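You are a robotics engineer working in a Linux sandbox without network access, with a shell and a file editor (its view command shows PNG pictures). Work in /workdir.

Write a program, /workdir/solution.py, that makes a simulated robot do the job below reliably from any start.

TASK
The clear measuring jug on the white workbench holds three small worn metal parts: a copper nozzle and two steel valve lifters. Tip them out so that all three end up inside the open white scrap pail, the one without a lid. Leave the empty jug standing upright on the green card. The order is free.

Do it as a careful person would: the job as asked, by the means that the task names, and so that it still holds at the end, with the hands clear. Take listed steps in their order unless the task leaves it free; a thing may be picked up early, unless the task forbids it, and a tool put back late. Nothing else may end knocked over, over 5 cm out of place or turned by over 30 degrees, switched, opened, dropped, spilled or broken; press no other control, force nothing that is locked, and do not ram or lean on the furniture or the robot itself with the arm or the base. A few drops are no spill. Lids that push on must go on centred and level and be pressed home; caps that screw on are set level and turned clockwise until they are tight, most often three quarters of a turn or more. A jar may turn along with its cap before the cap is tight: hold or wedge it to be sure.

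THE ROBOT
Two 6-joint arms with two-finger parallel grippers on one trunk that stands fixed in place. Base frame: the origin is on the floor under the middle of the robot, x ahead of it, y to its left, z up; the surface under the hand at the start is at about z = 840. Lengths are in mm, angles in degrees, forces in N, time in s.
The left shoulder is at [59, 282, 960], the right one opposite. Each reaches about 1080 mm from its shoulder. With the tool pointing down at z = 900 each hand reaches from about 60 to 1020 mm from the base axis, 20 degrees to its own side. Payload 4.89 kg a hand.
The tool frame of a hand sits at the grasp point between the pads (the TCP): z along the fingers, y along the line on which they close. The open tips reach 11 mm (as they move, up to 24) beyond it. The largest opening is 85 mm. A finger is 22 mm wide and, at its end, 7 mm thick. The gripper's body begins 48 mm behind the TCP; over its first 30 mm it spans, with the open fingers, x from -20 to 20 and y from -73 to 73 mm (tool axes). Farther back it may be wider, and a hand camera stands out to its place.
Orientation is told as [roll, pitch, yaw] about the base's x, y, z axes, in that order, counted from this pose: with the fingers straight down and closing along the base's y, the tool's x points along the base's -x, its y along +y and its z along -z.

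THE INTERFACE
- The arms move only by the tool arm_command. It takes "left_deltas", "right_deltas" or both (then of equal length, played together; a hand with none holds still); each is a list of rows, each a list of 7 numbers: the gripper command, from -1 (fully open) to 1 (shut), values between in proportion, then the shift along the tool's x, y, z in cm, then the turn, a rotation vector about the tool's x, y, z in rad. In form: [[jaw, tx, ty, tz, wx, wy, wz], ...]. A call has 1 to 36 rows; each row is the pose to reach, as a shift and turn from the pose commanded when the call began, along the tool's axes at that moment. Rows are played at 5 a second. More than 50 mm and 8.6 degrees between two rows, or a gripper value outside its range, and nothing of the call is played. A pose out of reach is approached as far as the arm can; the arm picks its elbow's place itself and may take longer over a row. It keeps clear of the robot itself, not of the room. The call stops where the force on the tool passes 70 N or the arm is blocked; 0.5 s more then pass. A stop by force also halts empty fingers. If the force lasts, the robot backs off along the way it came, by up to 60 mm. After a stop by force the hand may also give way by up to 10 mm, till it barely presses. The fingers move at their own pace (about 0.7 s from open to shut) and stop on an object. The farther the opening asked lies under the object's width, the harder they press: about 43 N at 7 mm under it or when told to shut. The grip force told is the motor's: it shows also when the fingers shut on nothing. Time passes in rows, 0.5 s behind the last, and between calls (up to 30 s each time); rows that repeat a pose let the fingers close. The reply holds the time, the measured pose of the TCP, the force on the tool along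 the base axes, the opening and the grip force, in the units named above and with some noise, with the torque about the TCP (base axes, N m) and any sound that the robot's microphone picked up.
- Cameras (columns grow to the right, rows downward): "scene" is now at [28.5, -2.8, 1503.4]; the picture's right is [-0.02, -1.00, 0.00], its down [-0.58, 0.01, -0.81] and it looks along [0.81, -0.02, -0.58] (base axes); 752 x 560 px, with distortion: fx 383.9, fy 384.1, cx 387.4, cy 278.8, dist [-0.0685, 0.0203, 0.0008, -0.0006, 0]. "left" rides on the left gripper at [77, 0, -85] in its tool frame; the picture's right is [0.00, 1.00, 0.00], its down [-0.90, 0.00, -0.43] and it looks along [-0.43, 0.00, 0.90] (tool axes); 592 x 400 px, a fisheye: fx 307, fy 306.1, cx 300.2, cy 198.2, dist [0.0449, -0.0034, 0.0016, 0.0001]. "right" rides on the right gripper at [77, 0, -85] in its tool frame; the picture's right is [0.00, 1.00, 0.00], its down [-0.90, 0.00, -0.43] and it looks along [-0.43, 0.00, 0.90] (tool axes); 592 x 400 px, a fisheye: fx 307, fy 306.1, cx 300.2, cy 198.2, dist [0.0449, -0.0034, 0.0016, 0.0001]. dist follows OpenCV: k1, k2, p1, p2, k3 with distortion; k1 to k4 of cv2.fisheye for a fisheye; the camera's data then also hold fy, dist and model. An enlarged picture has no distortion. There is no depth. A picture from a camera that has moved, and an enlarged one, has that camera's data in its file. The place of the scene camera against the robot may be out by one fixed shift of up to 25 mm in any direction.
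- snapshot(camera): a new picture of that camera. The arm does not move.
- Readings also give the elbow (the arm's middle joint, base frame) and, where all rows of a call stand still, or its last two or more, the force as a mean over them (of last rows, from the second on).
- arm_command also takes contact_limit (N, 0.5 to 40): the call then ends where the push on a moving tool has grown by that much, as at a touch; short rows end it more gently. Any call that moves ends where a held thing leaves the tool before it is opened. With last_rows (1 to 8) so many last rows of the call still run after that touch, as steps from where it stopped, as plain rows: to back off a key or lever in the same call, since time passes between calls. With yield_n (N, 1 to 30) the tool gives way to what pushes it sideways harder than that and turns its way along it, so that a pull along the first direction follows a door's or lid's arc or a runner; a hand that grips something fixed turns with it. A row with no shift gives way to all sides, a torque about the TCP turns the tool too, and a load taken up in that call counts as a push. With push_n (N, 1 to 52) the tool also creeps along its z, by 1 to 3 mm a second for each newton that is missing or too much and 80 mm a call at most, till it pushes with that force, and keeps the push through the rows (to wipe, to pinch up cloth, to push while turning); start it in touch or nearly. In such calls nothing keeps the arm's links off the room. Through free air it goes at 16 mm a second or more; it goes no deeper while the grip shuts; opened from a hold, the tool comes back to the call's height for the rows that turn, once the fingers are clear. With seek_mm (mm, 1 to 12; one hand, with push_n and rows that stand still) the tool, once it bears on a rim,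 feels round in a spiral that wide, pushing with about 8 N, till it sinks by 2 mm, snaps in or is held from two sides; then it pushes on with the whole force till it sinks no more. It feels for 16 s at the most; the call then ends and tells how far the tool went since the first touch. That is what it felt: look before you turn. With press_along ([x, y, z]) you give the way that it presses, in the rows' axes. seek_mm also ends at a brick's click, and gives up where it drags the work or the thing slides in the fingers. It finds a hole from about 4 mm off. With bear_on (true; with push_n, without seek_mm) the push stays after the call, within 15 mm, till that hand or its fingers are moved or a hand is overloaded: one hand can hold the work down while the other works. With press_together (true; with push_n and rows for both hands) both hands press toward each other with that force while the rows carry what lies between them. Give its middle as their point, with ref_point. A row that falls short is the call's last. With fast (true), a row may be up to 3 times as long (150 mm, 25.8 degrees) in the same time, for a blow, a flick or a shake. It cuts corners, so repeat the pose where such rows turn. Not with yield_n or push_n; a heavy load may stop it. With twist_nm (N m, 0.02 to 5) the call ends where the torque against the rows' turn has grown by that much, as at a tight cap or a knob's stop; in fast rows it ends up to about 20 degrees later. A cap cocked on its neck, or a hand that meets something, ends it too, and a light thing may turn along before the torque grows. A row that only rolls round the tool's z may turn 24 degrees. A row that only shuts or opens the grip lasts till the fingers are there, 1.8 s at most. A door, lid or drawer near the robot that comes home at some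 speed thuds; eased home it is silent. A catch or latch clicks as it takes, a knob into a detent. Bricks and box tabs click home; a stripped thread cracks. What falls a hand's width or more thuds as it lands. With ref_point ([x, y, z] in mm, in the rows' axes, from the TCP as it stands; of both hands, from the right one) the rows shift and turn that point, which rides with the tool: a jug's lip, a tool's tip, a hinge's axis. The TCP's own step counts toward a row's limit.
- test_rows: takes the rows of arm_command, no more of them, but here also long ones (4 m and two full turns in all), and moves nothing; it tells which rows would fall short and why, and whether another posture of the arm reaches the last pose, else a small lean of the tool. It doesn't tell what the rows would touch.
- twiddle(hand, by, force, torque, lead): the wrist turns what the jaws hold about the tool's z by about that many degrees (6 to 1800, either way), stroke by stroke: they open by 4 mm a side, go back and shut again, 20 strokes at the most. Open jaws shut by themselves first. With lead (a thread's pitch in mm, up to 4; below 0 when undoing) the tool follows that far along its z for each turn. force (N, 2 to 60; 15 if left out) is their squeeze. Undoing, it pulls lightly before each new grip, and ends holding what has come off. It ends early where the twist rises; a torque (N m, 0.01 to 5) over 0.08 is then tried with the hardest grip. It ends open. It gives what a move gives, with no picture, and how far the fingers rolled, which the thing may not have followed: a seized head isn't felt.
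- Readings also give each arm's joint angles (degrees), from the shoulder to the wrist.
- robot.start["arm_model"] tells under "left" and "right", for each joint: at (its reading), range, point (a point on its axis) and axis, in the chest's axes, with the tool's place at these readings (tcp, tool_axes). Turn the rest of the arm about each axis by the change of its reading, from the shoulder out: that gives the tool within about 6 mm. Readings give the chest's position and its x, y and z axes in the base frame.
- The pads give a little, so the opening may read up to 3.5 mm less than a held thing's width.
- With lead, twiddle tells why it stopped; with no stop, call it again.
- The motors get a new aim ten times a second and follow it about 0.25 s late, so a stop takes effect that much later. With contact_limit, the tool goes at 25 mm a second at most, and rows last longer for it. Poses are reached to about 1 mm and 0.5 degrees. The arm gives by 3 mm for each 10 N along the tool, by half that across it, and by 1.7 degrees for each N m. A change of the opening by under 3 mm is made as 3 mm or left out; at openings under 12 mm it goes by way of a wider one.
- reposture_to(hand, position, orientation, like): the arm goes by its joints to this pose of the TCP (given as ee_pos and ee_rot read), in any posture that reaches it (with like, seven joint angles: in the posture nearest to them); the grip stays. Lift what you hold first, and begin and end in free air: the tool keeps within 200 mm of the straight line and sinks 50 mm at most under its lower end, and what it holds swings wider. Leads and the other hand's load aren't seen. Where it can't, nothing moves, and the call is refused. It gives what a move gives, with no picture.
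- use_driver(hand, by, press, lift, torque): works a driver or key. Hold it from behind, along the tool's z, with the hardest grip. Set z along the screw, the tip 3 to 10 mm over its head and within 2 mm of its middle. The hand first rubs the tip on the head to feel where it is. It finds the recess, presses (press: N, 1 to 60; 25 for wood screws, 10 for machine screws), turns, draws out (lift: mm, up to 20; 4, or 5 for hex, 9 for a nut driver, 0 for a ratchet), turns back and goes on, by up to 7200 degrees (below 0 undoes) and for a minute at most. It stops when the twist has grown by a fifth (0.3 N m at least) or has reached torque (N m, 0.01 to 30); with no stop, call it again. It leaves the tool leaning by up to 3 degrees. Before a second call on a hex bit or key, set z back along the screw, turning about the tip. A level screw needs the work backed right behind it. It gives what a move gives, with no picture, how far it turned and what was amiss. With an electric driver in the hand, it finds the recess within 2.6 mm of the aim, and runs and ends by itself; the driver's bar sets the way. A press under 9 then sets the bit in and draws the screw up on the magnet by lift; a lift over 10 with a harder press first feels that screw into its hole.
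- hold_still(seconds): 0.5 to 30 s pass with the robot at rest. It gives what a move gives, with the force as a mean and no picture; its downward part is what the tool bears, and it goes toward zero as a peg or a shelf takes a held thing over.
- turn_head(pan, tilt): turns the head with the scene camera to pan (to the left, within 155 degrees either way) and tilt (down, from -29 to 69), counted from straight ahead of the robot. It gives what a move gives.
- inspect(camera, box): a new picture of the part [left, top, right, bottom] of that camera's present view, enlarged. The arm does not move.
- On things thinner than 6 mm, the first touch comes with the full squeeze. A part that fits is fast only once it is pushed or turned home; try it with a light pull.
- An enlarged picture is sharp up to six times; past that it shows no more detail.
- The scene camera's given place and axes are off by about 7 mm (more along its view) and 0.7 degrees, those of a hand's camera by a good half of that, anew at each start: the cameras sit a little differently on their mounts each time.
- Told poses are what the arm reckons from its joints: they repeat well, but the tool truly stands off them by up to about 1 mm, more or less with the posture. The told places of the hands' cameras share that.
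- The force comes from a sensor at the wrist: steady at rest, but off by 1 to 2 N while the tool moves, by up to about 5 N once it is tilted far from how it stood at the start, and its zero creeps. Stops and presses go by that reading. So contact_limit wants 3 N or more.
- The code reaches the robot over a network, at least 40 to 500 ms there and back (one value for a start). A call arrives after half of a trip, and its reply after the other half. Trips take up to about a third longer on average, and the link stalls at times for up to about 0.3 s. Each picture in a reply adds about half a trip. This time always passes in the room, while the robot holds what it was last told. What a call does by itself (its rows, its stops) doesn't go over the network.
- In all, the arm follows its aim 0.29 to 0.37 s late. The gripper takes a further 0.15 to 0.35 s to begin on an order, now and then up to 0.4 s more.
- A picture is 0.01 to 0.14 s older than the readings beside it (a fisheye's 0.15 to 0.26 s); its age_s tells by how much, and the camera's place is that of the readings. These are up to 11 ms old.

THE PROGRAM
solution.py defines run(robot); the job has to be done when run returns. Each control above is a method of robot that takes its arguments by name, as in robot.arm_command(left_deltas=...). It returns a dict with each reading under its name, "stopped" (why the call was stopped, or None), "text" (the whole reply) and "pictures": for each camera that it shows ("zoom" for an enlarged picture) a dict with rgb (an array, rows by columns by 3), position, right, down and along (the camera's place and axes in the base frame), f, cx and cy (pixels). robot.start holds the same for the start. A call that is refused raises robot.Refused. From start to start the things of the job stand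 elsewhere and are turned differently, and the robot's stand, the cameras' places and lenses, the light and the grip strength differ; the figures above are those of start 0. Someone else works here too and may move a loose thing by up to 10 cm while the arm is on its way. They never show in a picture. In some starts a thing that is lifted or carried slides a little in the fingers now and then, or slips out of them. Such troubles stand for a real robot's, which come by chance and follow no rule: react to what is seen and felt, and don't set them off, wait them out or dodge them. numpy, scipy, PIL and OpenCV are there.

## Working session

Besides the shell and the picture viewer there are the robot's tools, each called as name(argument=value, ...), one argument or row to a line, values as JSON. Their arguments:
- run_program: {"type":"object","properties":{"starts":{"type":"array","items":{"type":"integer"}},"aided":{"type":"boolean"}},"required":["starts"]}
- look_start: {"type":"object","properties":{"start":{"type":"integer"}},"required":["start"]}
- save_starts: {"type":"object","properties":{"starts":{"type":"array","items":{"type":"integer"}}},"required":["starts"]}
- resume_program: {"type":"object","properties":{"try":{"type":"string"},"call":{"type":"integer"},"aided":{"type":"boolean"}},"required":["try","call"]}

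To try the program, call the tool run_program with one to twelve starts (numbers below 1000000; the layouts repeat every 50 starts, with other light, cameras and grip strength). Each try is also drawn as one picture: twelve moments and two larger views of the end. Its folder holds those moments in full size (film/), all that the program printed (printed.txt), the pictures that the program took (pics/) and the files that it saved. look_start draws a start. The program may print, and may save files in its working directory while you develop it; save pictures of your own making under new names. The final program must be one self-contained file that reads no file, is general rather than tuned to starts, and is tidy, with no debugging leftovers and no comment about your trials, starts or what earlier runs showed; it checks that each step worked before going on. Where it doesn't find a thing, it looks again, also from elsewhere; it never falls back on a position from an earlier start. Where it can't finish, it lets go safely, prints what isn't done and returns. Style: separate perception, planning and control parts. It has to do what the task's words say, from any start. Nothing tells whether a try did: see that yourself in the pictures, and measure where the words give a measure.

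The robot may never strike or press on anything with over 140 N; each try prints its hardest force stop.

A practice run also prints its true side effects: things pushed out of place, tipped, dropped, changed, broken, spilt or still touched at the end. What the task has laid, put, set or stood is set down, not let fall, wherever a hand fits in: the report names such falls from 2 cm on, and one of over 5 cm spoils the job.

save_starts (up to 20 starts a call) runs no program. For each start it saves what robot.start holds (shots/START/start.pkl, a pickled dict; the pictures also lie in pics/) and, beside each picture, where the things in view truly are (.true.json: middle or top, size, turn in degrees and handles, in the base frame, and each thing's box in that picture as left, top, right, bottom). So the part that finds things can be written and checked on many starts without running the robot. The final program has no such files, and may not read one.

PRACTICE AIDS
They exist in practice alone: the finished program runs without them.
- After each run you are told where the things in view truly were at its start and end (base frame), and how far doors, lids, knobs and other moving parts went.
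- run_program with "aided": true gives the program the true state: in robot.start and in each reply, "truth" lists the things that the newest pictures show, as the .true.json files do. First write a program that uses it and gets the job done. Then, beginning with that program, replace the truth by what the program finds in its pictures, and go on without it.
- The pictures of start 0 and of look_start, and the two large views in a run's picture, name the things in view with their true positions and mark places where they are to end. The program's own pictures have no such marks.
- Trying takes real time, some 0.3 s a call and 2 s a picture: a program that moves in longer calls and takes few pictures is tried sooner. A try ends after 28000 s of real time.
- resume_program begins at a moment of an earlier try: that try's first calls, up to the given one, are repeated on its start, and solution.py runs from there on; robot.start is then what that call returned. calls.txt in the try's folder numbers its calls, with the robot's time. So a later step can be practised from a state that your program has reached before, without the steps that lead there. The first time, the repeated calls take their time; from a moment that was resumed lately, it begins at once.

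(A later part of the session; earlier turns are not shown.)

```bash
cd /workdir && wc -l dev/sol.py && sed -n 1,480p dev/sol.py
```

```text
909 dev/sol.py
"""Tips the metal parts from the measuring jug into the open scrap pail and stands the jug on the green card.

One hand (the worker) pinches the jug's strap handle from the side and pours by rolling its wrist. The other
hand (the watcher) only lends its camera. Units are mm, degrees and N, in the base frame unless noted.
"""
import itertools
from collections import namedtuple

import cv2
import numpy as np
from scipy.ndimage import maximum_filter
from scipy.spatial.transform import Rotation

# ======================================================================================================
# Geometry
# ======================================================================================================

UP = np.array([0.0, 0.0, 1.0])
BENCH_Z = 840.0


def unit(vectors):
    return vectors / np.maximum(np.linalg.norm(vectors, axis=-1, keepdims=True), 1e-9)


def level(heading):
    """The level unit vector that points along a heading."""
    return np.array([np.cos(np.radians(heading)), np.sin(np.radians(heading)), 0.0])


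def heading_of(vector):
    return np.degrees(np.arctan2(vector[1], vector[0]))


def dip_of(vector):
    """The angle by which a vector points below the level."""
    return np.degrees(np.arctan2(-vector[2], np.hypot(vector[0], vector[1])))


def turn(axis, angle):
    return Rotation.from_rotvec(np.asarray(axis, float) * angle, degrees=True).as_matrix()


def apart(first, second):
    """The distance between two places as seen from above."""
    return np.hypot(first[0] - second[0], first[1] - second[1])


class Pose:
    """A place with three axes (the columns of a matrix), or a stack of such."""

    def __init__(self, place, axes):
        self.place, self.axes = np.asarray(place, float), np.asarray(axes, float)

    @classmethod
    def standing(cls, place, heading=0.0):
        return cls([place[0], place[1], BENCH_Z], turn(UP, heading))

    @property
    def heading(self):
        return heading_of(self.axes[:, 0])

    def __matmul__(self, other):
        return Pose(self.carry(other.place), self.axes @ other.axes)

    def __getitem__(self, index):
        return Pose(self.place[index], self.axes[index])

    def carry(self, points):
        """Takes points from this pose's own frame to the outer frame."""
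        return self.place + np.asarray(points, float) @ self.axes.T

    def inverse(self):
        return Pose(-self.place @ self.axes, self.axes.T)

    def shifted(self, shift):
        return Pose(self.place + shift, self.axes)

    def step_to(self, other):
        """The shift and the rotation vector that lead to another pose, in this pose's own axes."""
        step = self.inverse() @ other
        return np.r_[step.place, Rotation.from_matrix(step.axes).as_rotvec(degrees=True)]

    def stepped(self, steps, pivot=np.zeros(3)):
        """The pose after such a step, or the poses after several, turning about a point of its own frame."""
        turns = Rotation.from_rotvec(steps[..., 3:], degrees=True).as_matrix()
        return Pose(self.carry(steps[..., :3] + pivot - turns @ pivot), self.axes @ turns)


# ======================================================================================================
# Perception: outline models of the things, matched to the edges in a picture
# ======================================================================================================

Sighting = namedtuple("Sighting", "pose score")


class Vessel:
    """A tapered open vessel. Its own frame stands under its axis, with z up and x away from the spout."""

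    def __init__(self, name, foot, rim, height, cue, contrasts, spout=0.0):
        self.name, self.foot, self.rim, self.height, self.spout = name, foot, rim, height, spout
        self.cue, self.contrasts, self.radius = np.float32(cue), contrasts, rim + spout

    def wall(self, angle, z):
        """Points on the wall, by their angle round the axis (rad) and their height."""
        off_spout = np.abs(angle % (2 * np.pi) - np.pi)
        bulge = np.exp(-(off_spout / 0.3) ** 2) * np.clip(1 - (self.height - z) / 80, 0, 1) ** 2
        radius = self.foot + (self.rim - self.foot) * z / self.height + self.spout * bulge
        return np.stack(np.broadcast_arrays(radius * np.cos(angle), radius * np.sin(angle), z), -1)

    def outline(self, eyes):
        """For each eye: the far rim, the near rim, the foot and both flanks, each with its expected contrast."""
        facing = np.arctan2(eyes[:, 1:2], eyes[:, :1])
        cone = self.foot + (self.rim - self.foot) * eyes[:, 2:] / self.height
        half = np.arccos(np.clip(cone / np.hypot(eyes[:, :1], eyes[:, 1:2]), -0.95, 0.95))
        heights = np.linspace(0.03, 0.97, 13) * self.height
        curves = [self.wall(facing + np.pi + np.linspace(-1, 1, 29) * (np.pi - half), self.height),
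                  self.wall(facing + np.linspace(-1, 1, 19) * half, self.height),
                  self.wall(facing + np.linspace(-1, 1, 17) * half, 2.0),
                  self.wall(facing + half, heights),
                  self.wall(facing - half, heights[::-1])]
        return list(zip(curves, self.contrasts))


class Jug(Vessel):
    """A vessel with a strap handle along its own x. Clear plastic shows as a bluish haze."""

    STRAP_HALF_WIDTH, STRAP_HALF_THICKNESS = 11.0, 4.5
    STRAP = np.array([[64, 0, 132], [70, 0, 132], [76, 0, 132], [82.4, 0, 131.4], [90.4, 0, 126.7], [95.1, 0, 118.7],
                      *np.linspace([95.7, 0, 111], [93, 0, 33], 11)])
    PINCH = np.array([95.0, 0.0, 83.0])

    def __init__(self):
        shape = dict(foot=49.3, rim=59.3, height=144.0, cue=(-0.5, -0.5, 1), contrasts=(1, 0.2, 1, 1, 1))
        super().__init__("jug", spout=11.5, **shape)
        self.body = Vessel("jug", **shape)
        self.radius = self.PINCH[0]

    def outline(self, eyes):
        along = unit(np.gradient(self.STRAP, axis=0))
        wide = np.array([0.0, self.STRAP_HALF_WIDTH, 0.0])
        thick = np.cross(along, [0.0, self.STRAP_HALF_THICKNESS, 0.0])
        outward = np.cross(along, self.STRAP - eyes[:, None])
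        shares = unit(np.stack([outward @ wide, (outward * thick).sum(-1)], -1))
        edge = shares[..., :1] * wide + shares[..., 1:] * thick
        return super().outline(eyes) + [((self.STRAP + edge)[:, ::-1], 1), (self.STRAP - edge, 1)]


class Card:
    """A flat green rectangle, long along its own x."""

    name, length, width, height, radius = "green card", 200.0, 60.0, 0.0, 105.0
    cue = np.float32((-1, 1, 0))

    def outline(self, eyes):
        corners = np.array([[1, 1, 0], [-1, 1, 0], [-1, -1, 0], [1, -1, 0], [1, 1, 0]]) * [self.length, self.width, 0] / 2
        return [(np.linspace(start, end, count)[None, 1:-1], 1)
                for start, end, count in zip(corners, corners[1:], (17, 9, 17, 9))]


JUG = Jug()
CARD = Card()
PAIL = Vessel("open pail", foot=77.0, rim=97.5, height=194.5, cue=[1 / 3] * 3, contrasts=(1, -1, 1, 0.5, 0.5))


def project(picture, points):
    """The pixels (column, row) at which points show in a picture."""
    rays = np.asarray(points, float) - picture["position"]
    x, y, z = rays @ picture["right"], rays @ picture["down"], rays @ picture["along"]
    k = picture.get("dist")
    if picture.get("model") == "fisheye":
        off_axis = np.hypot(x, y) + 1e-9
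        angle = np.arctan2(off_axis, z)
        gain = angle * np.polyval([*k[::-1], 1], angle ** 2) / off_axis
        u, v = x * gain, y * gain
    else:
        u, v = x / np.maximum(z, 1e-3), y / np.maximum(z, 1e-3)
        if k is not None:
            r2 = u * u + v * v
            gain = np.polyval([k[4], k[1], k[0], 1], r2)
            u, v = (u * gain + 2 * k[2] * u * v + k[3] * (r2 + 2 * u * u),
                    v * gain + 2 * k[3] * u * v + k[2] * (r2 + 2 * v * v))
    return np.stack([picture["f"] * u + picture["cx"], picture.get("fy", picture["f"]) * v + picture["cy"]], -1)


def box_round(picture, middle, radius):
    """The part [left, top, right, bottom] of a picture that shows a ball, or None if its middle is out of view."""
    size = np.array(picture["rgb"].shape[1::-1])
    centre = project(picture, middle)
    if np.any(centre < 0) or np.any(centre > size):
        return None
    half = picture["f"] * radius / np.linalg.norm(middle - picture["position"])
    return [int(edge) for edge in (*np.maximum(centre - half, 0), *np.minimum(centre + half, size))]


def log_colours(picture):
    return np.log(picture["rgb"].astype(np.float32) + 15)


def patch(picture, pose, half_length, half_width, z=0.0):
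    """The log colours of a rectangle in a pose's own x-y plane, one pixel to the mm, and each pixel's x and y."""
    x, y = np.meshgrid(np.arange(-half_length, half_length + 1), np.arange(-half_width, half_width + 1))
    pixels = project(picture, pose.carry(np.dstack([x, y, np.full(x.shape, z)]))).astype(np.float32)
    return cv2.remap(log_colours(picture), pixels, None, cv2.INTER_LINEAR, borderMode=cv2.BORDER_REPLICATE), x, y


def gradients(image, blur):
    image = cv2.GaussianBlur(image, (0, 0), blur)
    return cv2.Sobel(image, -1, 1, 0), cv2.Sobel(image, -1, 0, 1)


def lattice(x=0, y=0, z=0, about_x=0, about_y=0, about_z=0):
    """All combinations of the given shifts and turns, as steps for Pose.stepped."""
    values = [np.atleast_1d(value) for value in (x, y, z, about_x, about_y, about_z)]
    return np.stack(np.meshgrid(*values, indexing="ij"), -1).reshape(-1, 6).astype(float)


class Edges:
    """The edges of one picture. Faint and strong edges count alike, so that a clear jug is seen among clutter."""

    def __init__(self, picture, cue):
        self.picture = picture
        colours = log_colours(picture)
        gx, gy = gradients(colours, 1.0)
        xx, yy, xy = (cv2.GaussianBlur(product.sum(-1), (0, 0), 1.0) for product in (gx * gx, gy * gy, gx * gy))
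        energy = xx + yy + 4 * np.percentile(xx + yy, 25) + 1e-9
        gx, gy = gradients(colours @ cue, 1.8)
        slope = np.hypot(gx, gy)
        slope = np.hypot(slope, 2 * np.median(slope) + 1e-9)
        self.fields = {0.0: np.dstack([(xx - yy) / energy, 2 * xy / energy, gx / slope, gy / slope])}

    def field(self, blur_pixels):
        """For each pixel: the edge's direction (as a doubled angle) and the way in which the colour cue rises."""
        blur = round(2 * blur_pixels) / 2
        if blur not in self.fields:
            self.fields[blur] = cv2.GaussianBlur(self.fields[0.0], (0, 0), blur)
        return self.fields[blur]

    def scores(self, shape, poses, blur):
        """How well a shape's outline lies on edges (up to 1) in each of the poses, give or take blur mm."""
        eyes = np.einsum("kji,kj->ki", poses.axes, self.picture["position"] - poses.place)
        field = self.field(blur * self.picture["f"] / np.median(np.linalg.norm(eyes, axis=1)))
        support = []
        for curve, contrast in shape.outline(eyes):
            pixels = project(self.picture, poses.place[:, None] + curve @ poses.axes.transpose(0, 2, 1))
            tangent = unit(np.gradient(pixels, axis=1))
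            nx, ny = tangent[..., 1], -tangent[..., 0]
            seen = cv2.remap(field, pixels.astype(np.float32), None, cv2.INTER_LINEAR)
            aligned = seen[..., 0] * (nx * nx - ny * ny) + seen[..., 1] * 2 * nx * ny
            support.append((aligned + contrast * (seen[..., 2] * nx + seen[..., 3] * ny)) / 2)
        return np.concatenate(support, axis=1).mean(axis=1)

    def best(self, shape, poses, blur):
        scores = self.scores(shape, poses, blur)
        return Sighting(poses[scores.argmax()], scores.max())

    def refine(self, shape, pose, strides, blurs, pivot=np.zeros(3)):
        """Climbs to the best pose nearby, from coarse to fine. A stride of 0 holds that freedom fixed."""
        steps = lattice(*[(0, -stride, stride) if stride else 0 for stride in strides])
        for blur in blurs:
            for _ in range(12):
                poses = pose.stepped(steps * max(blur, 0.5), pivot)
                scores = self.scores(shape, poses, blur)
                pose = poses[scores.argmax()]
                if scores.argmax() == 0:
                    break
        return Sighting(pose, scores.max())

    def peaks(self, shape, middle, reach, headings=(0,), stride=7, count=8):
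        """The most promising places for a shape that stands on the bench within reach of middle."""
        spread = np.arange(-reach, reach + 1, stride)
        poses = Pose.standing(middle).stepped(lattice(x=spread, y=spread, about_z=headings))
        pixels = project(self.picture, poses.place)
        in_view = np.flatnonzero(((pixels > 0) & (pixels < self.picture["rgb"].shape[1::-1])).all(axis=1))
        scores = np.zeros(len(pixels))
        for start in range(0, len(in_view), 4000):
            batch = in_view[start:start + 4000]
            scores[batch] = self.scores(shape, poses[batch], stride / 2)
        scores = scores.reshape(len(spread), len(spread), -1)
        tops = np.flatnonzero((scores > 0) & (scores == maximum_filter(scores, (5, 5, 2 * len(headings)))))
        return [poses[top] for top in tops[np.argsort(-scores.ravel()[tops])][:count]]


def best_sighting(sightings, least_score):
    return max((seen for seen in sightings if seen.score >= least_score), key=lambda seen: seen.score, default=None)


def find_pail(picture, middle, reach):
    """The open pail: a light rim round a dark inside. Its height is left free, as the camera's place isn't exact."""
    edges = Edges(picture, PAIL.cue)
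    poses = [pose.shifted(depth * unit(pose.carry(PAIL.height / 2 * UP) - picture["position"]))
             for pose in edges.peaks(PAIL, middle, reach, count=6) for depth in (-24, 0, 24)]
    return best_sighting([edges.refine(PAIL, pose, (1, 1, 1.5, 0, 0, 0), (3, 2, 1)) for pose in poses], least_score=0.45)


def find_jug(picture, middle, reach, pail):
    """The standing jug, clear of the pail: first its round body, then the heading of its handle."""
    edges = Edges(picture, JUG.cue)
    sightings = []
    for pose in edges.peaks(JUG.body, middle, reach, count=12):
        pose = edges.refine(JUG.body, pose, (1, 1, 1.5, 0, 0, 0), (3, 2, 1)).pose
        if apart(pose.place, pail.place) > PAIL.rim + JUG.rim / 2:
            pose = edges.best(JUG, pose.stepped(lattice(about_z=np.arange(0, 360, 2))), 1.5).pose
            sightings.append(edges.refine(JUG, pose, (1, 1, 1.5, 0, 0, 1), (1.5, 1, 0)))
    return best_sighting(sightings, least_score=0.36)


def find_card(picture, middle, reach):
    edges = Edges(picture, CARD.cue)
    sightings = [edges.refine(CARD, pose, (1, 1, 0, 0, 0, 0.6), (3, 2, 1))
                 for pose in edges.peaks(CARD, middle, reach, headings=np.arange(0, 180, 10), count=12)]
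    return best_sighting([seen for seen in sightings if is_light_green(picture, seen.pose)], least_score=0.45)


def is_light_green(picture, card):
    """Whether a rectangle is somewhat greener than the bench round it, against both red and blue."""
    colours, x, y = patch(picture, card, CARD.length / 2 + 15, CARD.width / 2 + 15)
    inside = (np.abs(x) < CARD.length / 2) & (np.abs(y) < CARD.width / 2)
    red, green, blue = np.median(colours[inside], axis=0) - np.median(colours[~inside], axis=0)
    return 0.04 < green - red < 0.35 and green - blue > 0


def find_held_jug(picture, expected):
    """The jug in the worker's fingers. It can slide between the pads and swivel about them."""
    edges = Edges(picture, JUG.cue)
    slides = lattice(y=np.arange(-24, 25, 4), z=np.arange(-36, 37, 4), about_x=np.arange(-24, 25, 3))
    poses = expected.stepped(slides, JUG.PINCH)
    leaders = np.argsort(-edges.scores(JUG, poses, 2.5))[:4]
    return best_sighting([edges.refine(JUG, poses[leader], (0, 1, 1, 0.8, 0, 0.6), (2, 1, 0), JUG.PINCH)
                          for leader in leaders], least_score=0.25)


def shows_parts(picture, jug):
    """Whether the jug, seen from above, holds a dark spot that is broader than print and narrower than a shadow."""
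    colours, x, y = patch(picture, jug, 70, 70, z=25.0)
    narrow, broad = (cv2.getStructuringElement(cv2.MORPH_ELLIPSE, (size, size)) for size in (7, 31))
    green = cv2.morphologyEx(cv2.GaussianBlur(colours[..., 1], (0, 0), 1), cv2.MORPH_CLOSE, narrow)
    return cv2.morphologyEx(green, cv2.MORPH_BLACKHAT, broad)[np.hypot(x, y) < JUG.foot + 3].max() > 0.7


# ======================================================================================================
# Planning: where the tool has to go
# ======================================================================================================

CAMERA_MOUNT = np.array([77.0, 0.0, -85.0])  # in the tool's frame
CAMERA_SLANT = 17.5  # a thing this far off the tool's z shows just clear of the fingers
CAMERA_UP_POSTURE = [20, 30, 0, 90, 0, -130, 30]  # joint angles with the wrist turned over, the camera on top
GRIP_DIP = 15.0  # the fingers point down by this much, which keeps the wrist off the bench
LEAST_DIP = 6.0
ENTRY_SLANT = 15.0  # the open fingers pass the handle at this angle, so that their knuckles clear the jug's body
CARRY_HEIGHT = PAIL.height + 50  # of the jug's foot over the bench
HOVER_HEIGHT = 45.0
LIP_SHORT = 38.0  # the parts fly on, so the lip stays this far short of the pail's middle
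LIP_HEIGHT = 18.0  # over the pail's rim
POUR_TILTS = [80, 84, 88, 92, 95, *np.arange(97, 110, 0.5), 111, 113, 115, 118, 121, 124]  # slow where parts slide

Grasp = namedtuple("Grasp", "above before entry pinch")
Pour = namedtuple("Pour", "wait lead_in tip")


class ArmModel:
    """One arm's kinematics, to tell beforehand what it can reach."""

    def __init__(self, start, name):
        model = start["arm_model"][name]
        chest = Pose(start["chest position"], np.transpose(start["chest axes"]))
        self.zero, self.limits = np.array(model["at"], float), np.array(model["range"], float)
        self.points, self.axes = chest.carry(model["point"]), unit(np.array(model["axis"], float)) @ chest.axes.T
        self.tool = chest @ Pose(model["tcp"], Rotation.from_matrix(np.transpose(model["tool_axes"])).as_matrix())
        self.shoulder = self.points[1]
        self.free = self.limits[:, 1] > self.limits[:, 0]

    def forward(self, joints):
        """The tool's pose, and how it shifts and turns for each joint (per rad)."""
        link, points, axes = Pose(np.zeros(3), np.eye(3)), [], []
        for point, axis, angle in zip(self.points, self.axes, joints - self.zero):
            points.append(link.carry(point))
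            axes.append(link.axes @ axis)
            link = link.stepped(np.r_[0, 0, 0, axis * angle], point)
        tool = link @ self.tool
        return tool, np.c_[np.cross(axes, tool.place - points), axes].T * self.free

    def solve(self, goal, joints=CAMERA_UP_POSTURE):
        """The joint angles near the given ones that reach a pose well within their limits, or None."""
        joints, weights = np.array(joints, float), np.array([1, 1, 1, 200, 200, 200])
        for _ in range(60):
            tool, jacobian = self.forward(joints)
            error = weights * np.r_[goal.place - tool.place, Rotation.from_matrix(goal.axes @ tool.axes.T).as_rotvec()]
            if np.linalg.norm(error) < 0.3:
                room = np.minimum(joints - self.limits[:, 0], self.limits[:, 1] - joints)
                return joints if room[self.free].min() > 12 else None
            jacobian = weights[:, None] * jacobian
            step = jacobian.T @ np.linalg.solve(jacobian @ jacobian.T + 25 * np.eye(6), error)
            joints += np.degrees(step) * min(1, 0.3 / np.abs(step).max())
        return None

    def reaches(self, poses):
        joints = CAMERA_UP_POSTURE
        for pose in poses:
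            joints = self.solve(pose, joints)
            if joints is None:
                return False
        return True

    def bearing(self, place):
        return heading_of(place - self.shoulder)


def tool_axes(heading, dip, camera_up=True):
    """The fingers point along a heading, dipped below the level, and close sideways."""
    z = turn(level(heading + 90), dip) @ level(heading)
    y = level(heading - 90 if camera_up else heading + 90)
    return np.c_[np.cross(y, z), y, z]


def at_least(pose, height):
    """The pose, raised to a height over the bench if it is lower."""
    return pose.shifted(max(0, BENCH_Z + height - pose.place[2]) * UP)


def viewing_pose(eye, target, camera_up):
    """The tool's pose that puts the hand's camera at eye and shows it the target."""
    sight = target - eye
    axes = tool_axes(heading_of(sight), dip_of(sight) + (-CAMERA_SLANT if camera_up else CAMERA_SLANT), camera_up)
    return Pose(eye - axes @ CAMERA_MOUNT, axes)


def plan_overlook(model, jug):
    """Looks down into the standing jug, with the fingers well over its rim."""
    middle = jug.carry([15, 0, JUG.height / 2])
    return viewing_pose(middle + 280 * UP - 135 * level(model.bearing(middle)), middle, camera_up=True)


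def plan_grasp(jug, side):
    """The way to the handle, with the jug's body to the right (side 1) or left (side -1) of the fingers."""
    heading, handle = jug.heading - 90 * side, jug.carry(JUG.PINCH)
    slant = heading - ENTRY_SLANT * side
    entry = Pose(handle - 9 * level(slant) + jug.axes[:, 0], tool_axes(slant, GRIP_DIP))
    before = entry.shifted(10 * UP - 70 * level(slant))
    return Grasp(above=before.shifted(110 * UP - 15 * level(slant)), before=before, entry=entry,
                 pinch=Pose(handle - 8 * level(heading), tool_axes(heading, GRIP_DIP)))


def plan_release(tool, side):
    """The way off the handle: the hand turns to its slant, draws back and rises over the jug."""
    slanted = Pose(tool.place, turn(UP, -ENTRY_SLANT * side) @ tool.axes)
    clear = slanted.shifted(-75 * level(heading_of(slanted.axes[:, 2])))
    return slanted, clear, at_least(clear, JUG.height + 70)


def choose_hand(models, jug):
    """The hand and the side of the fingers that reach the handle with the least detour, or None."""
    def detour(choice):
        name, side = choice
        shoulder = models[name].shoulder
        sideways = (jug.heading - (90 + ENTRY_SLANT) * side - models[name].bearing(jug.place) + 180) % 360 - 180
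        return abs(sideways) + apart(shoulder, jug.carry(JUG.PINCH)) / 4

    choices = sorted(itertools.product(models, (1, -1)), key=detour)
    return next(((name, side) for name, side in choices if models[name].reaches(plan_grasp(jug, side))), None)


def tipped_jug(pail, side, heading, lean, tilt):
    """The jug rolled about a heading, its lip over the pail. Leaning it back about its own axis gains reach."""
    axes = (turn(level(heading - 90), lean * min(1, tilt / 70)) @ turn(level(heading), side * tilt)
            @ turn(UP, heading + 90 * side))
    round_about = np.linspace(0, 2 * np.pi, 181)
    rim, foot = (JUG.body.wall(round_about, z) @ axes.T for z in (JUG.height, 0.0))
    lip = rim[rim[:, 2].argmin()] if tilt else axes @ [-JUG.rim, 0, JUG.height]
    place = pail.place - LIP_SHORT * level(heading - 90 * side) - lip
    lowest = min(lip[2] - JUG.spout * np.sin(np.radians(tilt)), foot[:, 2].min())
    return Pose([*place[:2], BENCH_Z + PAIL.height + LIP_HEIGHT - lowest], axes)


def plan_pour(model, pail, hold, side):
    """The mildest pour that the arm reaches, or None. hold is the jug's pose in the tool's frame."""
    for lean, short in ((8, 0), (14, 0), (20, 0), (20, 15), (20, 30)):
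        for swing in (5, -10, 20):
            heading = model.bearing(pail.place) + swing * side
```

```bash
cd /workdir && sed -n 480,1000p dev/sol.py
```

```text
            def tool(tilt, back=0):
                jug = tipped_jug(pail, side, heading, lean, tilt)
                return jug.shifted(-(back + short) * level(heading)) @ hold.inverse()

            wait = Pose.standing(pail.place - 320 * level(heading), heading + 90 * side).shifted(CARRY_HEIGHT * UP)
            pour = Pour(wait @ hold.inverse(), lead_in=tool(60, back=130), tip=[tool(tilt) for tilt in POUR_TILTS])
            if model.reaches([pour.wait, pour.lead_in, *pour.tip[::8], pour.tip[-1]]):
                return pour
    return None


def plan_righting(tool, hold):
    """Lifts the held jug straight up until it can swing freely over the pail, and turns it upright there."""
    jug = tool @ hold
    raised = at_least(tool, PAIL.height + 2 * JUG.radius)
    return [raised, Pose(raised.place, turn(UP, heading_of(jug.axes[:, 1]) - 90) @ hold.axes.T)]


def spot_on_card(card, pail):
    """The place on the card's middle line that is nearest to its centre and leaves the jug room beside the pail."""
    spots = [card.carry([shift, 0, 0]) for shift in sorted(range(-50, 51, 5), key=abs)]
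    return max(spots, key=lambda spot: min(apart(spot, pail.place), PAIL.rim + JUG.radius - 15))


def plan_stand(model, spot, pail, hold, side):
    """The tool's pose with the jug upright on a spot and the hand clear of the pail, or None."""
    for swing in (15, 30, 0, 45, -15, -30, 60):
        jug = Pose.standing(spot, model.bearing(spot) + (90 + swing) * side)
        jug = jug.shifted(-5 * jug.axes[:, 0])
        tool = jug @ hold.inverse()
        too_flat = max(0, LEAST_DIP - dip_of(tool.axes[:, 2]))
        tool = jug.stepped(np.array([0, 0, 0, too_flat * side, 0, 0])) @ hold.inverse()
        if apart(tool.place, pail.place) > PAIL.rim + 55 and model.reaches([tool.shifted(CARRY_HEIGHT * UP), tool]):
            return tool
    return None


def is_on_card(jug, card):
    along, across, _ = np.abs(card.inverse().carry(jug.place))
    return along < CARD.length / 2 - 40 and across < CARD.width / 2 - 10


# ======================================================================================================
# Control: moving, looking and checking
# ======================================================================================================

FULL_OPENING, ENTRY_OPENING, LOOSE_OPENING = 85.0, 38.0, 22.0
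HANDLE_GAPS = (6.0, 14.0)  # what the fingers read on the strap
TOOL_DOWN = np.diag([-1.0, 1.0, -1.0])  # the axes from which roll, pitch and yaw are counted
WORK_AREAS = [((750, 0), 400), ((700, 450), 350), ((700, -450), 350)]  # middle and reach of each search
WATCH_POSTS = [(400, 390, 1350), (600, 380, 1400)]  # for the left hand's camera; the right one's are mirrored
BUMP = 10  # a force that ends a move which should be free
NEARBY = 140  # covers a thing that someone has moved


class Trouble(Exception):
    """The job can't go on."""


class Mishap(Trouble):
    """A step didn't work, but can be tried again."""


class Camera:
    def __init__(self, robot, name):
        self.robot, self.name = robot, name
        self.advance = 0.0  # how far the camera sits ahead of its told place

    def picture(self, middle, radius):
        """A picture, enlarged to a ball round middle where that is in view."""
        picture = self.robot.snapshot(camera=self.name)["pictures"][self.name]
        box = box_round(picture, middle, radius)
        if box:
            picture = self.robot.inspect(camera=self.name, box=box)["pictures"]["zoom"]
        return {**picture, "position": picture["position"] + self.advance * np.asarray(picture["along"])}

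    def calibrate(self, picture, standing):
        """Seen from above, a thing that seems to float or sink tells how far the camera is out along its view."""
        self.advance += 0.85 * (BENCH_Z - standing.place[2]) / picture["along"][2]


class Head:
    def __init__(self, robot):
        self.robot, self.camera = robot, Camera(robot, "scene")
        self.eye = np.asarray(robot.start["pictures"]["scene"]["position"], float)

    def look(self, middle, radius):
        sight = middle - self.eye
        self.robot.turn_head(pan=float(heading_of(sight)), tilt=float(min(dip_of(sight), 65)))
        return self.camera.picture(middle, radius)


class Hand:
    def __init__(self, robot, name):
        self.robot, self.name, self.camera = robot, name, Camera(robot, name)
        self.model = ArmModel(robot.start, name)
        self.mirror = np.array([1, 1 if name == "left" else -1, 1])
        self.rests = {False: Pose(self.mirror * [400, 380, 1300], TOOL_DOWN),
                      True: Pose(self.mirror * [520, 300, 1250], tool_axes(0, 20))}
        self.reading, self.opening, self.camera_up = robot.start, FULL_OPENING, False
        self.thuds = 0  # how many were heard while this hand moved

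    @property
    def pose(self):
        turned = Rotation.from_euler("xyz", self.reading[f"{self.name}_ee_rot"], degrees=True).as_matrix()
        return Pose(self.reading[f"{self.name}_ee_pos"], turned @ TOOL_DOWN)

    @property
    def holds_handle(self):
        return self.opening == 0 and HANDLE_GAPS[0] < self.reading[f"{self.name}_finger_gap"] < HANDLE_GAPS[1]

    def travel(self, goals, opening=None, mm=40, degrees=7, **options):
        """Passes through the goals in straight lines, at most mm and degrees a row. Returns why it stopped, if so."""
        if opening is not None:
            self.opening = opening
        path = []
        for start, goal in zip([self.pose, *goals], goals):
            step = start.step_to(goal)
            count = int(np.ceil(max(np.linalg.norm(step[:3]) / mm, np.linalg.norm(step[3:]) / degrees, 1)))
            path += [start.stepped(step * (row + 1) / count) for row in range(count)]
        for first in range(0, len(path), 36):
            steps = [self.pose.step_to(pose) for pose in path[first:first + 36]]
            rows = [np.r_[1 - 2 * self.opening / FULL_OPENING, step[:3] / 10, np.radians(step[3:])].tolist()
                    for step in steps]
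            self.reading = self.robot.arm_command(**{f"{self.name}_deltas": rows}, **options)
            self.thuds += self.reading["text"].count("thud")
            if self.reading["stopped"]:
                return self.reading["stopped"]
        return None

    def move(self, goals, **options):
        """Travels, and makes sure that the hand got there."""
        stopped = self.travel(goals, **options)
        miss = self.pose.step_to(goals[-1])
        if stopped or np.linalg.norm(miss[:3]) > 10 or np.linalg.norm(miss[3:]) > 5:
            raise Mishap(f"the {self.name} hand didn't reach its goal ({stopped or 'it fell short'})")

    def set_opening(self, opening):
        self.travel([self.pose], opening=opening)

    def load(self):
        """The downward force on the tool. Its zero depends on the pose, so only like poses compare."""
        self.reading = self.robot.hold_still(seconds=1)
        return -self.reading[f"{self.name}_contact_force"][2]

    def retire(self):
        """Goes up and out of the head camera's way, with open fingers."""
        self.move([at_least(self.pose, 340), self.rests[self.camera_up]], opening=FULL_OPENING)

    def turn_camera_up(self):
        """Changes, high over the bench, to the posture in which the hand works sideways."""
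        if not self.camera_up:
            ready = self.rests[True]
            orientation = Rotation.from_matrix(ready.axes @ TOOL_DOWN).as_euler("xyz", degrees=True)
            self.reading = self.robot.reposture_to(hand=self.name, position=ready.place.tolist(),
                                                   orientation=orientation.tolist(),
                                                   like=self.model.solve(ready).tolist())
            if self.reading["stopped"]:
                raise Trouble(f"the {self.name} arm couldn't change its posture ({self.reading['stopped']})")
            self.camera_up = True


class Post:
    """A place from which a free hand's camera watches the bench."""

    def __init__(self, hand, eye):
        self.hand, self.eye = hand, hand.mirror * np.array(eye, float)

    def look(self, middle, radius):
        self.hand.travel([viewing_pose(self.eye, middle, self.hand.camera_up)])
        return self.hand.camera.picture(middle, radius)


class Job:
    ATTEMPTS = 6
    LEAST_PARTS_WEIGHT = 1.2

    def __init__(self, robot):
        self.head = Head(robot)
        self.hands = {name: Hand(robot, name) for name in ("left", "right")}
        self.lookouts = [self.head] + [Post(hand, WATCH_POSTS[0]) for hand in self.hands.values()]
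        self.worker = self.side = None
        self.jug = self.pail = self.card = None  # where each was last seen standing
        self.hold = None  # the jug's pose in the worker's tool frame while it is held
        self.poured = self.on_card = False

    # ---- looking ----

    def search(self, shape, finder, last_seen=None):
        """Looks for a thing round its last place, then over the whole work area, from each lookout in turn."""
        def glance(lookout, place, reach):
            middle = Pose.standing(place).carry([0, 0, shape.height / 2])
            return finder(lookout.look(middle, reach + shape.radius), middle, reach)

        areas = ([(last_seen.place, NEARBY)] if last_seen else []) + WORK_AREAS
        for (place, reach), lookout in itertools.product(areas, self.lookouts):
            seen = glance(lookout, place, reach)
            if seen and apart(seen.pose.place, place) > 30:
                seen = glance(lookout, seen.pose.place, 60)
            if seen:
                return Pose.standing(seen.pose.place, seen.pose.heading)
        raise Trouble(f"the {shape.name} wasn't found standing on the bench")

    def locate_pail(self):
        self.pail = self.search(PAIL, find_pail, self.pail)

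    def locate_card(self):
        self.card = self.search(CARD, find_card, self.card)

    def locate_jug(self):
        self.jug = self.search(JUG, lambda *view: find_jug(*view, self.pail), self.jug)

    def sight_jug(self, reach):
        """Looks at the standing jug through the worker's camera. Returns how far its handle was off, and the picture."""
        middle = self.jug.carry([15, 0, JUG.height / 2])
        picture = self.worker.camera.picture(middle, reach + JUG.radius)
        seen = find_jug(picture, self.jug.place, reach, self.pail)
        if not seen:
            return np.inf, picture
        if picture["along"][2] < -0.8:
            self.worker.camera.calibrate(picture, seen.pose)
        off = apart(seen.pose.carry(JUG.PINCH), self.jug.carry(JUG.PINCH))
        self.jug = Pose.standing(seen.pose.place, seen.pose.heading)
        return off, picture

    def overlook_jug(self):
        """Brings the worker's camera over the jug and pins the jug down from there. Returns the picture."""
        for _ in range(4):
            self.worker.travel([plan_overlook(self.worker.model, self.jug)], opening=FULL_OPENING)
            off, picture = self.sight_jug(reach=70)
            if off < 50:
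                return picture
            if off == np.inf:
                self.worker.retire()
                self.locate_pail()
                self.locate_jug()
        raise Mishap("the jug wasn't seen clearly from above")

    def measure_hold(self):
        """Sees from the side how the jug sits in the fingers now."""
        tool = self.worker.pose
        expected = tool @ self.hold
        for post in self.lookouts[:len(WATCH_POSTS)]:
            seen = find_held_jug(post.look(expected.carry([0, 0, JUG.height / 2]), 150), expected)
            if seen:
                self.hold = tool.inverse() @ seen.pose
                return

    # ---- the steps ----

    def prepare(self):
        for hand in self.hands.values():
            hand.retire()
        self.locate_pail()
        self.locate_card()
        self.locate_jug()
        choice = choose_hand({name: hand.model for name, hand in self.hands.items()}, self.jug)
        if not choice:
            raise Trouble("neither hand reaches the jug's handle")
        self.worker, self.side = self.hands[choice[0]], choice[1]
        watcher = next(hand for hand in self.hands.values() if hand is not self.worker)
        self.lookouts = [Post(watcher, eye) for eye in WATCH_POSTS] + [self.head]
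        self.worker.turn_camera_up()

    def take_jug(self):
        worker = self.worker
        self.overlook_jug()
        grasp = plan_grasp(self.jug, self.side)
        if not worker.model.reaches(grasp):
            raise Trouble("the jug's handle is out of reach")
        worker.move([grasp.above], opening=ENTRY_OPENING)
        worker.move([grasp.before], contact_limit=BUMP)
        if self.sight_jug(reach=35)[0] > 18:
            raise Mishap("the jug wasn't where it had been seen")
        grasp = plan_grasp(self.jug, self.side)
        worker.move([grasp.before, grasp.entry], contact_limit=BUMP)
        worker.move([grasp.pinch], opening=LOOSE_OPENING, degrees=3)
        worker.set_opening(0)
        if not worker.holds_handle:
            raise Mishap("the fingers missed the handle")
        self.hold = grasp.pinch.inverse() @ self.jug.stepped(np.array([0, 0, 0, 0, -2.5, 0]), JUG.PINCH)
        self.on_card = False
        self.carry([grasp.pinch.shifted(20 * UP)], mm=7)
        self.carry([grasp.pinch.shifted(CARRY_HEIGHT * UP)])

    def carry(self, goals, mm=25, **options):
        """Moves the held jug, and makes sure that it is still held."""
        self.worker.move(goals, mm=mm, degrees=6, **options)
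        if not self.worker.holds_handle:
            raise Mishap("the handle slipped from the fingers")

    def planned_pour(self):
        pour = plan_pour(self.worker.model, self.pail, self.hold, self.side)
        if not pour:
            raise Trouble("the pail is out of reach")
        return pour

    def aim_at_pail(self):
        """Brings the half-tipped jug over the pail, and sees that the pail is still there. Returns the plan."""
        self.carry([self.planned_pour().wait])
        self.measure_hold()
        self.carry([self.planned_pour().lead_in])
        for _ in range(5):
            pour, aimed_at = self.planned_pour(), self.pail
            self.carry(pour.tip[:1])
            self.locate_pail()
            if apart(self.pail.place, aimed_at.place) < 25:
                return self.planned_pour()
        raise Trouble("the pail doesn't stay in one place")

    def pour(self):
        worker = self.worker
        pour = self.aim_at_pail()
        load, thuds = worker.load(), worker.thuds
        self.carry(pour.tip[1:])
        self.carry([*pour.tip[::-6], pour.tip[0]])
        self.poured = load - worker.load() > self.LEAST_PARTS_WEIGHT or worker.thuds > thuds
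        self.carry([pour.lead_in, pour.wait])
        if not self.poured:
            raise Mishap("the jug got no lighter and nothing was heard to fall")
        self.locate_pail()

    def planned_stand(self, spot):
        stand = plan_stand(self.worker.model, spot, self.pail, self.hold, self.side)
        if not stand:
            raise Trouble("the place for the jug is out of reach")
        return stand

    def hover_over(self, spot):
        """Brings the jug, upright, to just over a spot on the bench."""
        stand = self.planned_stand(spot)
        self.carry([stand.shifted(CARRY_HEIGHT * UP)])
        self.carry([stand.shifted(2 * HOVER_HEIGHT * UP)], contact_limit=BUMP)
        self.measure_hold()
        self.carry([self.planned_stand(spot).shifted(HOVER_HEIGHT * UP)])

    def stand_on_card(self):
        self.locate_card()
        aimed_at = spot_on_card(self.card, self.pail)
        self.hover_over(aimed_at)
        self.locate_card()
        spot = spot_on_card(self.card, self.pail)
        if apart(spot, aimed_at) > 25:
            raise Mishap("the card wasn't where it had been seen")
        self.set_down(spot)

    def set_down(self, spot):
        """Lowers the hovering jug until the bench takes it, and lets go."""
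        stand = self.planned_stand(spot)
        self.carry([stand.shifted(HOVER_HEIGHT * UP)])
        for _ in range(3):
            touched = self.worker.travel([stand.shifted(-25 * UP)], mm=3, contact_limit=4)
            if touched and self.worker.pose.place[2] < stand.place[2] + 18:
                jug = self.worker.pose @ self.hold
                self.jug = Pose.standing(jug.place, jug.heading)
                return self.let_go()
        raise Mishap("the jug didn't meet the bench where it should")

    def let_go(self):
        """Loosens the fingers, draws them off the handle and rises."""
        self.hold = None
        self.worker.set_opening(max(LOOSE_OPENING, self.worker.opening))
        slanted, clear, risen = plan_release(self.worker.pose, self.side)
        self.worker.travel([slanted], degrees=4)
        self.worker.set_opening(max(ENTRY_OPENING, self.worker.opening))
        self.worker.travel([clear, risen], mm=20)

    def check_result(self):
        picture = self.overlook_jug()
        card = find_card(picture, self.jug.place, NEARBY)
        if card:
            self.card = card.pose
        else:
            self.locate_card()
        self.on_card = is_on_card(self.jug, self.card)
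        self.poured = not shows_parts(picture, self.jug)
        if not self.poured:
            raise Mishap("a part is still in the jug")
        if not self.on_card:
            raise Mishap("the jug stands beside the card")

    def recover(self):
        """After a mishap: lifts the jug clear and rights it if it is still held, or else gets the hand clear."""
        if self.hold and self.worker.holds_handle:
            self.worker.travel(plan_righting(self.worker.pose, self.hold), mm=25, degrees=6)
        else:
            self.let_go()

    # ---- the whole job ----

    def work(self):
        self.prepare()
        for _ in range(self.ATTEMPTS):
            try:
                if not self.hold:
                    self.take_jug()
                if not self.poured:
                    self.pour()
                self.stand_on_card()
                return self.check_result()
            except Mishap as mishap:
                print(f"Trying again: {mishap}.")
                self.recover()
        raise Trouble("too many steps went wrong")

    def withdraw(self):
        """Puts a jug that is still held back where it was taken from, and gets the hand clear."""
        if self.hold:
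            self.recover()
        if self.hold:
            self.hover_over(self.jug.place)
            self.set_down(self.jug.place)
        if self.worker:
            self.worker.retire()

    def undone(self):
        return [step for step, done in (("the parts aren't all tipped into the pail", self.poured),
                                        ("the jug doesn't stand on the green card", self.on_card),
                                        ("the jug is still in the hand", not self.hold)) if not done]


def run(robot):
    job = Job(robot)
    for stage in (job.work, job.withdraw):
        try:
            stage()
        except (Trouble, robot.Refused) as trouble:
            print(f"Stopped: {trouble}.")
    print(f"Not done: {'; '.join(job.undone())}." if job.undone() else "Done: the jug stands empty on the card.")
```

```bash
cd /workdir && cat dev/harness.py dev/x7.py; ls dev; ls; ls runs | tail -30
```

```text
# ---------------- dev harness ----------------
import pickle as _pk, time as _tm, traceback as _tb, builtins as _bi
_LOG=open('log.txt','w'); _DATA=[]; _T={}; _ST={'tag':'','last':None}
np.set_printoptions(precision=1,suppress=True,linewidth=220)
def _log(*a): _LOG.write(' '.join(str(x) for x in a)+'\n'); _LOG.flush()
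def print(*a): _log('PRINT',*a); _bi.print(*a)
_NAMES={'jug':'measuring jug','pail':'white scrap pail','card':'green parts card'}
class _Proxy:
    def __init__(s,r): s._r=r; s.start=r.start; s.Refused=r.Refused; s._note(r.start)
    def _note(s,rep):
        for t in rep.get('truth',[]):
            o=_T.get(t['name'])
            if o and t['name'] in(_NAMES['pail'],_NAMES['card']) and np.hypot(*(np.array(o['centre'])-t['centre'])[:2])>2: _log('  ## MOVED',t['name'],o['centre'],t['centre'],o['yaw'],t['yaw'])
            _T[t['name']]=t
    def __getattr__(s,name):
        f=getattr(s._r,name)
        def call(**kw):
            rep=f(**kw); s._note(rep)
            if 'time' in rep:
                _ST['last']=rep; ev=[l for l in rep['text'].split('\n') if 'hear' in l or 'reach' in l]
                if rep['stopped'] or ev: _log('  ..',name,'t',rep['time'],(rep['stopped'] or '')[:110],[e[:150] for e in ev])
            return rep
        return call
def _slim(pic): return {**{k:v for k,v in pic.items() if k!='rgb'},'jpg':cv2.imencode('.png',pic['rgb'])[1]}
def _wrapfind(name,kind):
    f=globals()[name]
    def g(pic,*a):
        t=_tm.time(); r=f(pic,*a); tr=_T.get(_NAMES[kind]); e=''
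        _DATA.append((_ST['tag'],name,_slim(pic),[(x.place,x.axes) if isinstance(x,Pose) else x for x in a],dict(_T)))
        if r and tr:
            p=r.pose
            if name=='find_held_jug':
                e='slide %s errH %s errC %s tilt %.1f/%s'%(a[0].step_to(p.stepped(np.zeros(6)))[[3,4,5]].round(1).tolist()+(a[0].inverse().carry(p.carry(JUG.PINCH))-JUG.PINCH).round(1).tolist(),p.carry([95.5,0,80])-tr['handles'][0],p.carry([14.5,0,72.5])-tr['centre'],np.degrees(np.arccos(min(1,p.axes[2,2]))),tr['tilt'])
            elif kind=='jug': e='errH(own) %s yaw %.1f z %.1f'%(((p.carry([95.5,0,80])-tr['handles'][0])@p.axes)[:2],(p.heading-tr['yaw']+180)%360-180,p.place[2]-840)
            else: e='err %s z %.1f'%((p.place-tr['centre'])[:2],p.place[2]-840)
        _log('  ',name,'%.2f'%r.score if r else 'NONE',r.pose.place[:2] if r else '',e,'(%.1fs)'%(_tm.time()-t))
        return r
    globals()[name]=g
for _n,_k in(('find_pail','pail'),('find_card','card'),('find_jug','jug'),('find_held_jug','jug')): _wrapfind(_n,_k)
def _wrapstep(cls,name,show=False):
    f=getattr(cls,name)
    def g(s,*a,**k):
        if not show: _ST['tag']=name; _log(name,'t',(_ST['last'] or {}).get('time'))
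        try: r=f(s,*a,**k)
        except Trouble as e: _log('  !!',name,repr(e)); raise
        if show: _log('   ',name,np.round(r,2),'gap',s.reading[s.name+'_finger_gap'],s.reading[s.name+'_grip_force'],s.reading[s.name+'_ee_pos'],'F',s.reading[s.name+'_contact_force'],'T',s.reading[s.name+'_torque'],'t',s.reading['time'])
        return r
    setattr(cls,name,g)
for _n in('prepare','take_jug','pour','stand_on_card','set_down','check_result','recover','withdraw','put_pail_back'):
    if hasattr(Job,_n): _wrapstep(Job,_n)
_wrapstep(Hand,'load',True)
_sp=shows_parts
def shows_parts(p,j):
    colours, x, y = patch(p, j, 70, 70, z=25.0)
    narrow, broad = (cv2.getStructuringElement(cv2.MORPH_ELLIPSE, (size, size)) for size in (7, 31))
    green = cv2.morphologyEx(cv2.GaussianBlur(colours[..., 1], (0, 0), 1), cv2.MORPH_CLOSE, narrow)
    _log('   darkness %.2f'%cv2.morphologyEx(green, cv2.MORPH_BLACKHAT, broad)[np.hypot(x, y) < JUG.foot + 3].max()); return _sp(p,j)
_run=run
def _extra(robot): pass
def _setup(robot): pass
def run(robot):
    P=_Proxy(robot)
    try: _setup(P); _run(P); _extra(P)
    except Exception: _log(_tb.format_exc()); raise
    finally:
        _log('END',[(t['name'][:9],t['centre'],t['yaw'],t['tilt']) for t in _T.values() if t['name'] in _NAMES.values()])
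        _pk.dump(_DATA,open('data2.pkl','wb'))

def _once(cls,name,before=None,after=None,n=1):
    f=getattr(cls,name); c=[0]
    def g(s,*a,**k):
        c[0]+=1
        if c[0]==n and before: before(s)
        r=f(s,*a,**k)
        if c[0]==n and after: after(s)
        return r
    setattr(cls,name,g)
def _shift(attr,d):
    def f(s): _log('FAKE',attr,d); setattr(s,attr,getattr(s,attr).shifted(np.array([*d,0.])))
    return f
def _setup(robot):
    global POUR_TILTS
    robot.snapshot(camera='scene'); c=_T[_NAMES['card']]['centre'][:2]
    K={'A':(595,23),'B':(536,-1),'C':(675,-39),'D':(575,-93),'E':(558,60),'F':(500,76),'G':(786,57),'H':(617,-21)}
    k=min(K,key=lambda k:apart(K[k],c)); _log('SCENARIO',k)
    if k=='A':
        full=list(POUR_TILTS); POUR_TILTS=[80,84,88,91,93,94,95]; Job.LEAST_PARTS_WEIGHT=-9
        def back(s):
            global POUR_TILTS
            POUR_TILTS=full; Job.LEAST_PARTS_WEIGHT=1.2
        _once(Job,'check_result',before=back)
    if k=='B': _once(Job,'prepare',after=_shift('jug',(70,-70))); _once(Job,'overlook_jug',after=_shift('jug',(-60,-60)))
    if k=='C': _once(Job,'take_jug',after=_shift('pail',(-50,85))); _once(Job,'locate_card',after=_shift('card',(-70,70)),n=2)
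    if k=='D': _once(Job,'overlook_jug',after=_shift('jug',(85,-25)))
    if k=='E':
        def slip(s): s.worker.set_opening(30); s.worker.set_opening(0) if 0 else None; s.worker.opening=29.9
        _once(Job,'carry',after=slip)
    if k=='F': _once(Job,'sight_jug',after=_shift('jug',(-35,10)),n=2)
    if k=='G':
        def boom(s): raise Trouble('fake')
        _once(Job,'aim_at_pail',after=boom)
    if k=='H':
        def boom(s): s.carry(s.planned_pour().tip[:5]); raise Mishap('fake')
        _once(Job,'aim_at_pail',after=boom); _once(Job,'locate_card',after=_shift('card',(10,40)),n=2); _once(Job,'locate_card',after=_shift('card',(10,40)),n=3)
base.py
data.py
data2.py
devhead.py
e1.py
e2.py
e3.py
e4.py
e5.py
h1.py
h2.py
h3.py
h4.py
h5.py
h6.py
harness.py
k1.py
k2.py
kin.py
lib0.py
o1.py
o2.py
o3.py
o4.py
o5.py
o6.py
o7.py
o8.py
p1.py
p2.py
p3.py
rel.py
show.py
show2.py
sol.py
sol_v1.py
sum2.py
sumlog.py
t1.py
t2.py
x1.py
x2.py
x3.py
x4.py
x5.py
x6.py
x7.py
dev
mont.py
pics
runs
shots
solution.py
start0
tab.py
v
021_start64
021_start65
021_start66
021_start67
021_start68
021_start69
021_start70
021_start71
021_start72
021_start73
022_start105
022_start74
022_start75
022_start76
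022_start77
022_start78
022_start79
022_start80
022_start81
022_start82
022_start83
022_start84
023_start100
023_start101
023_start102
023_start103
023_start104
023_start106
023_start107
023_start108
```

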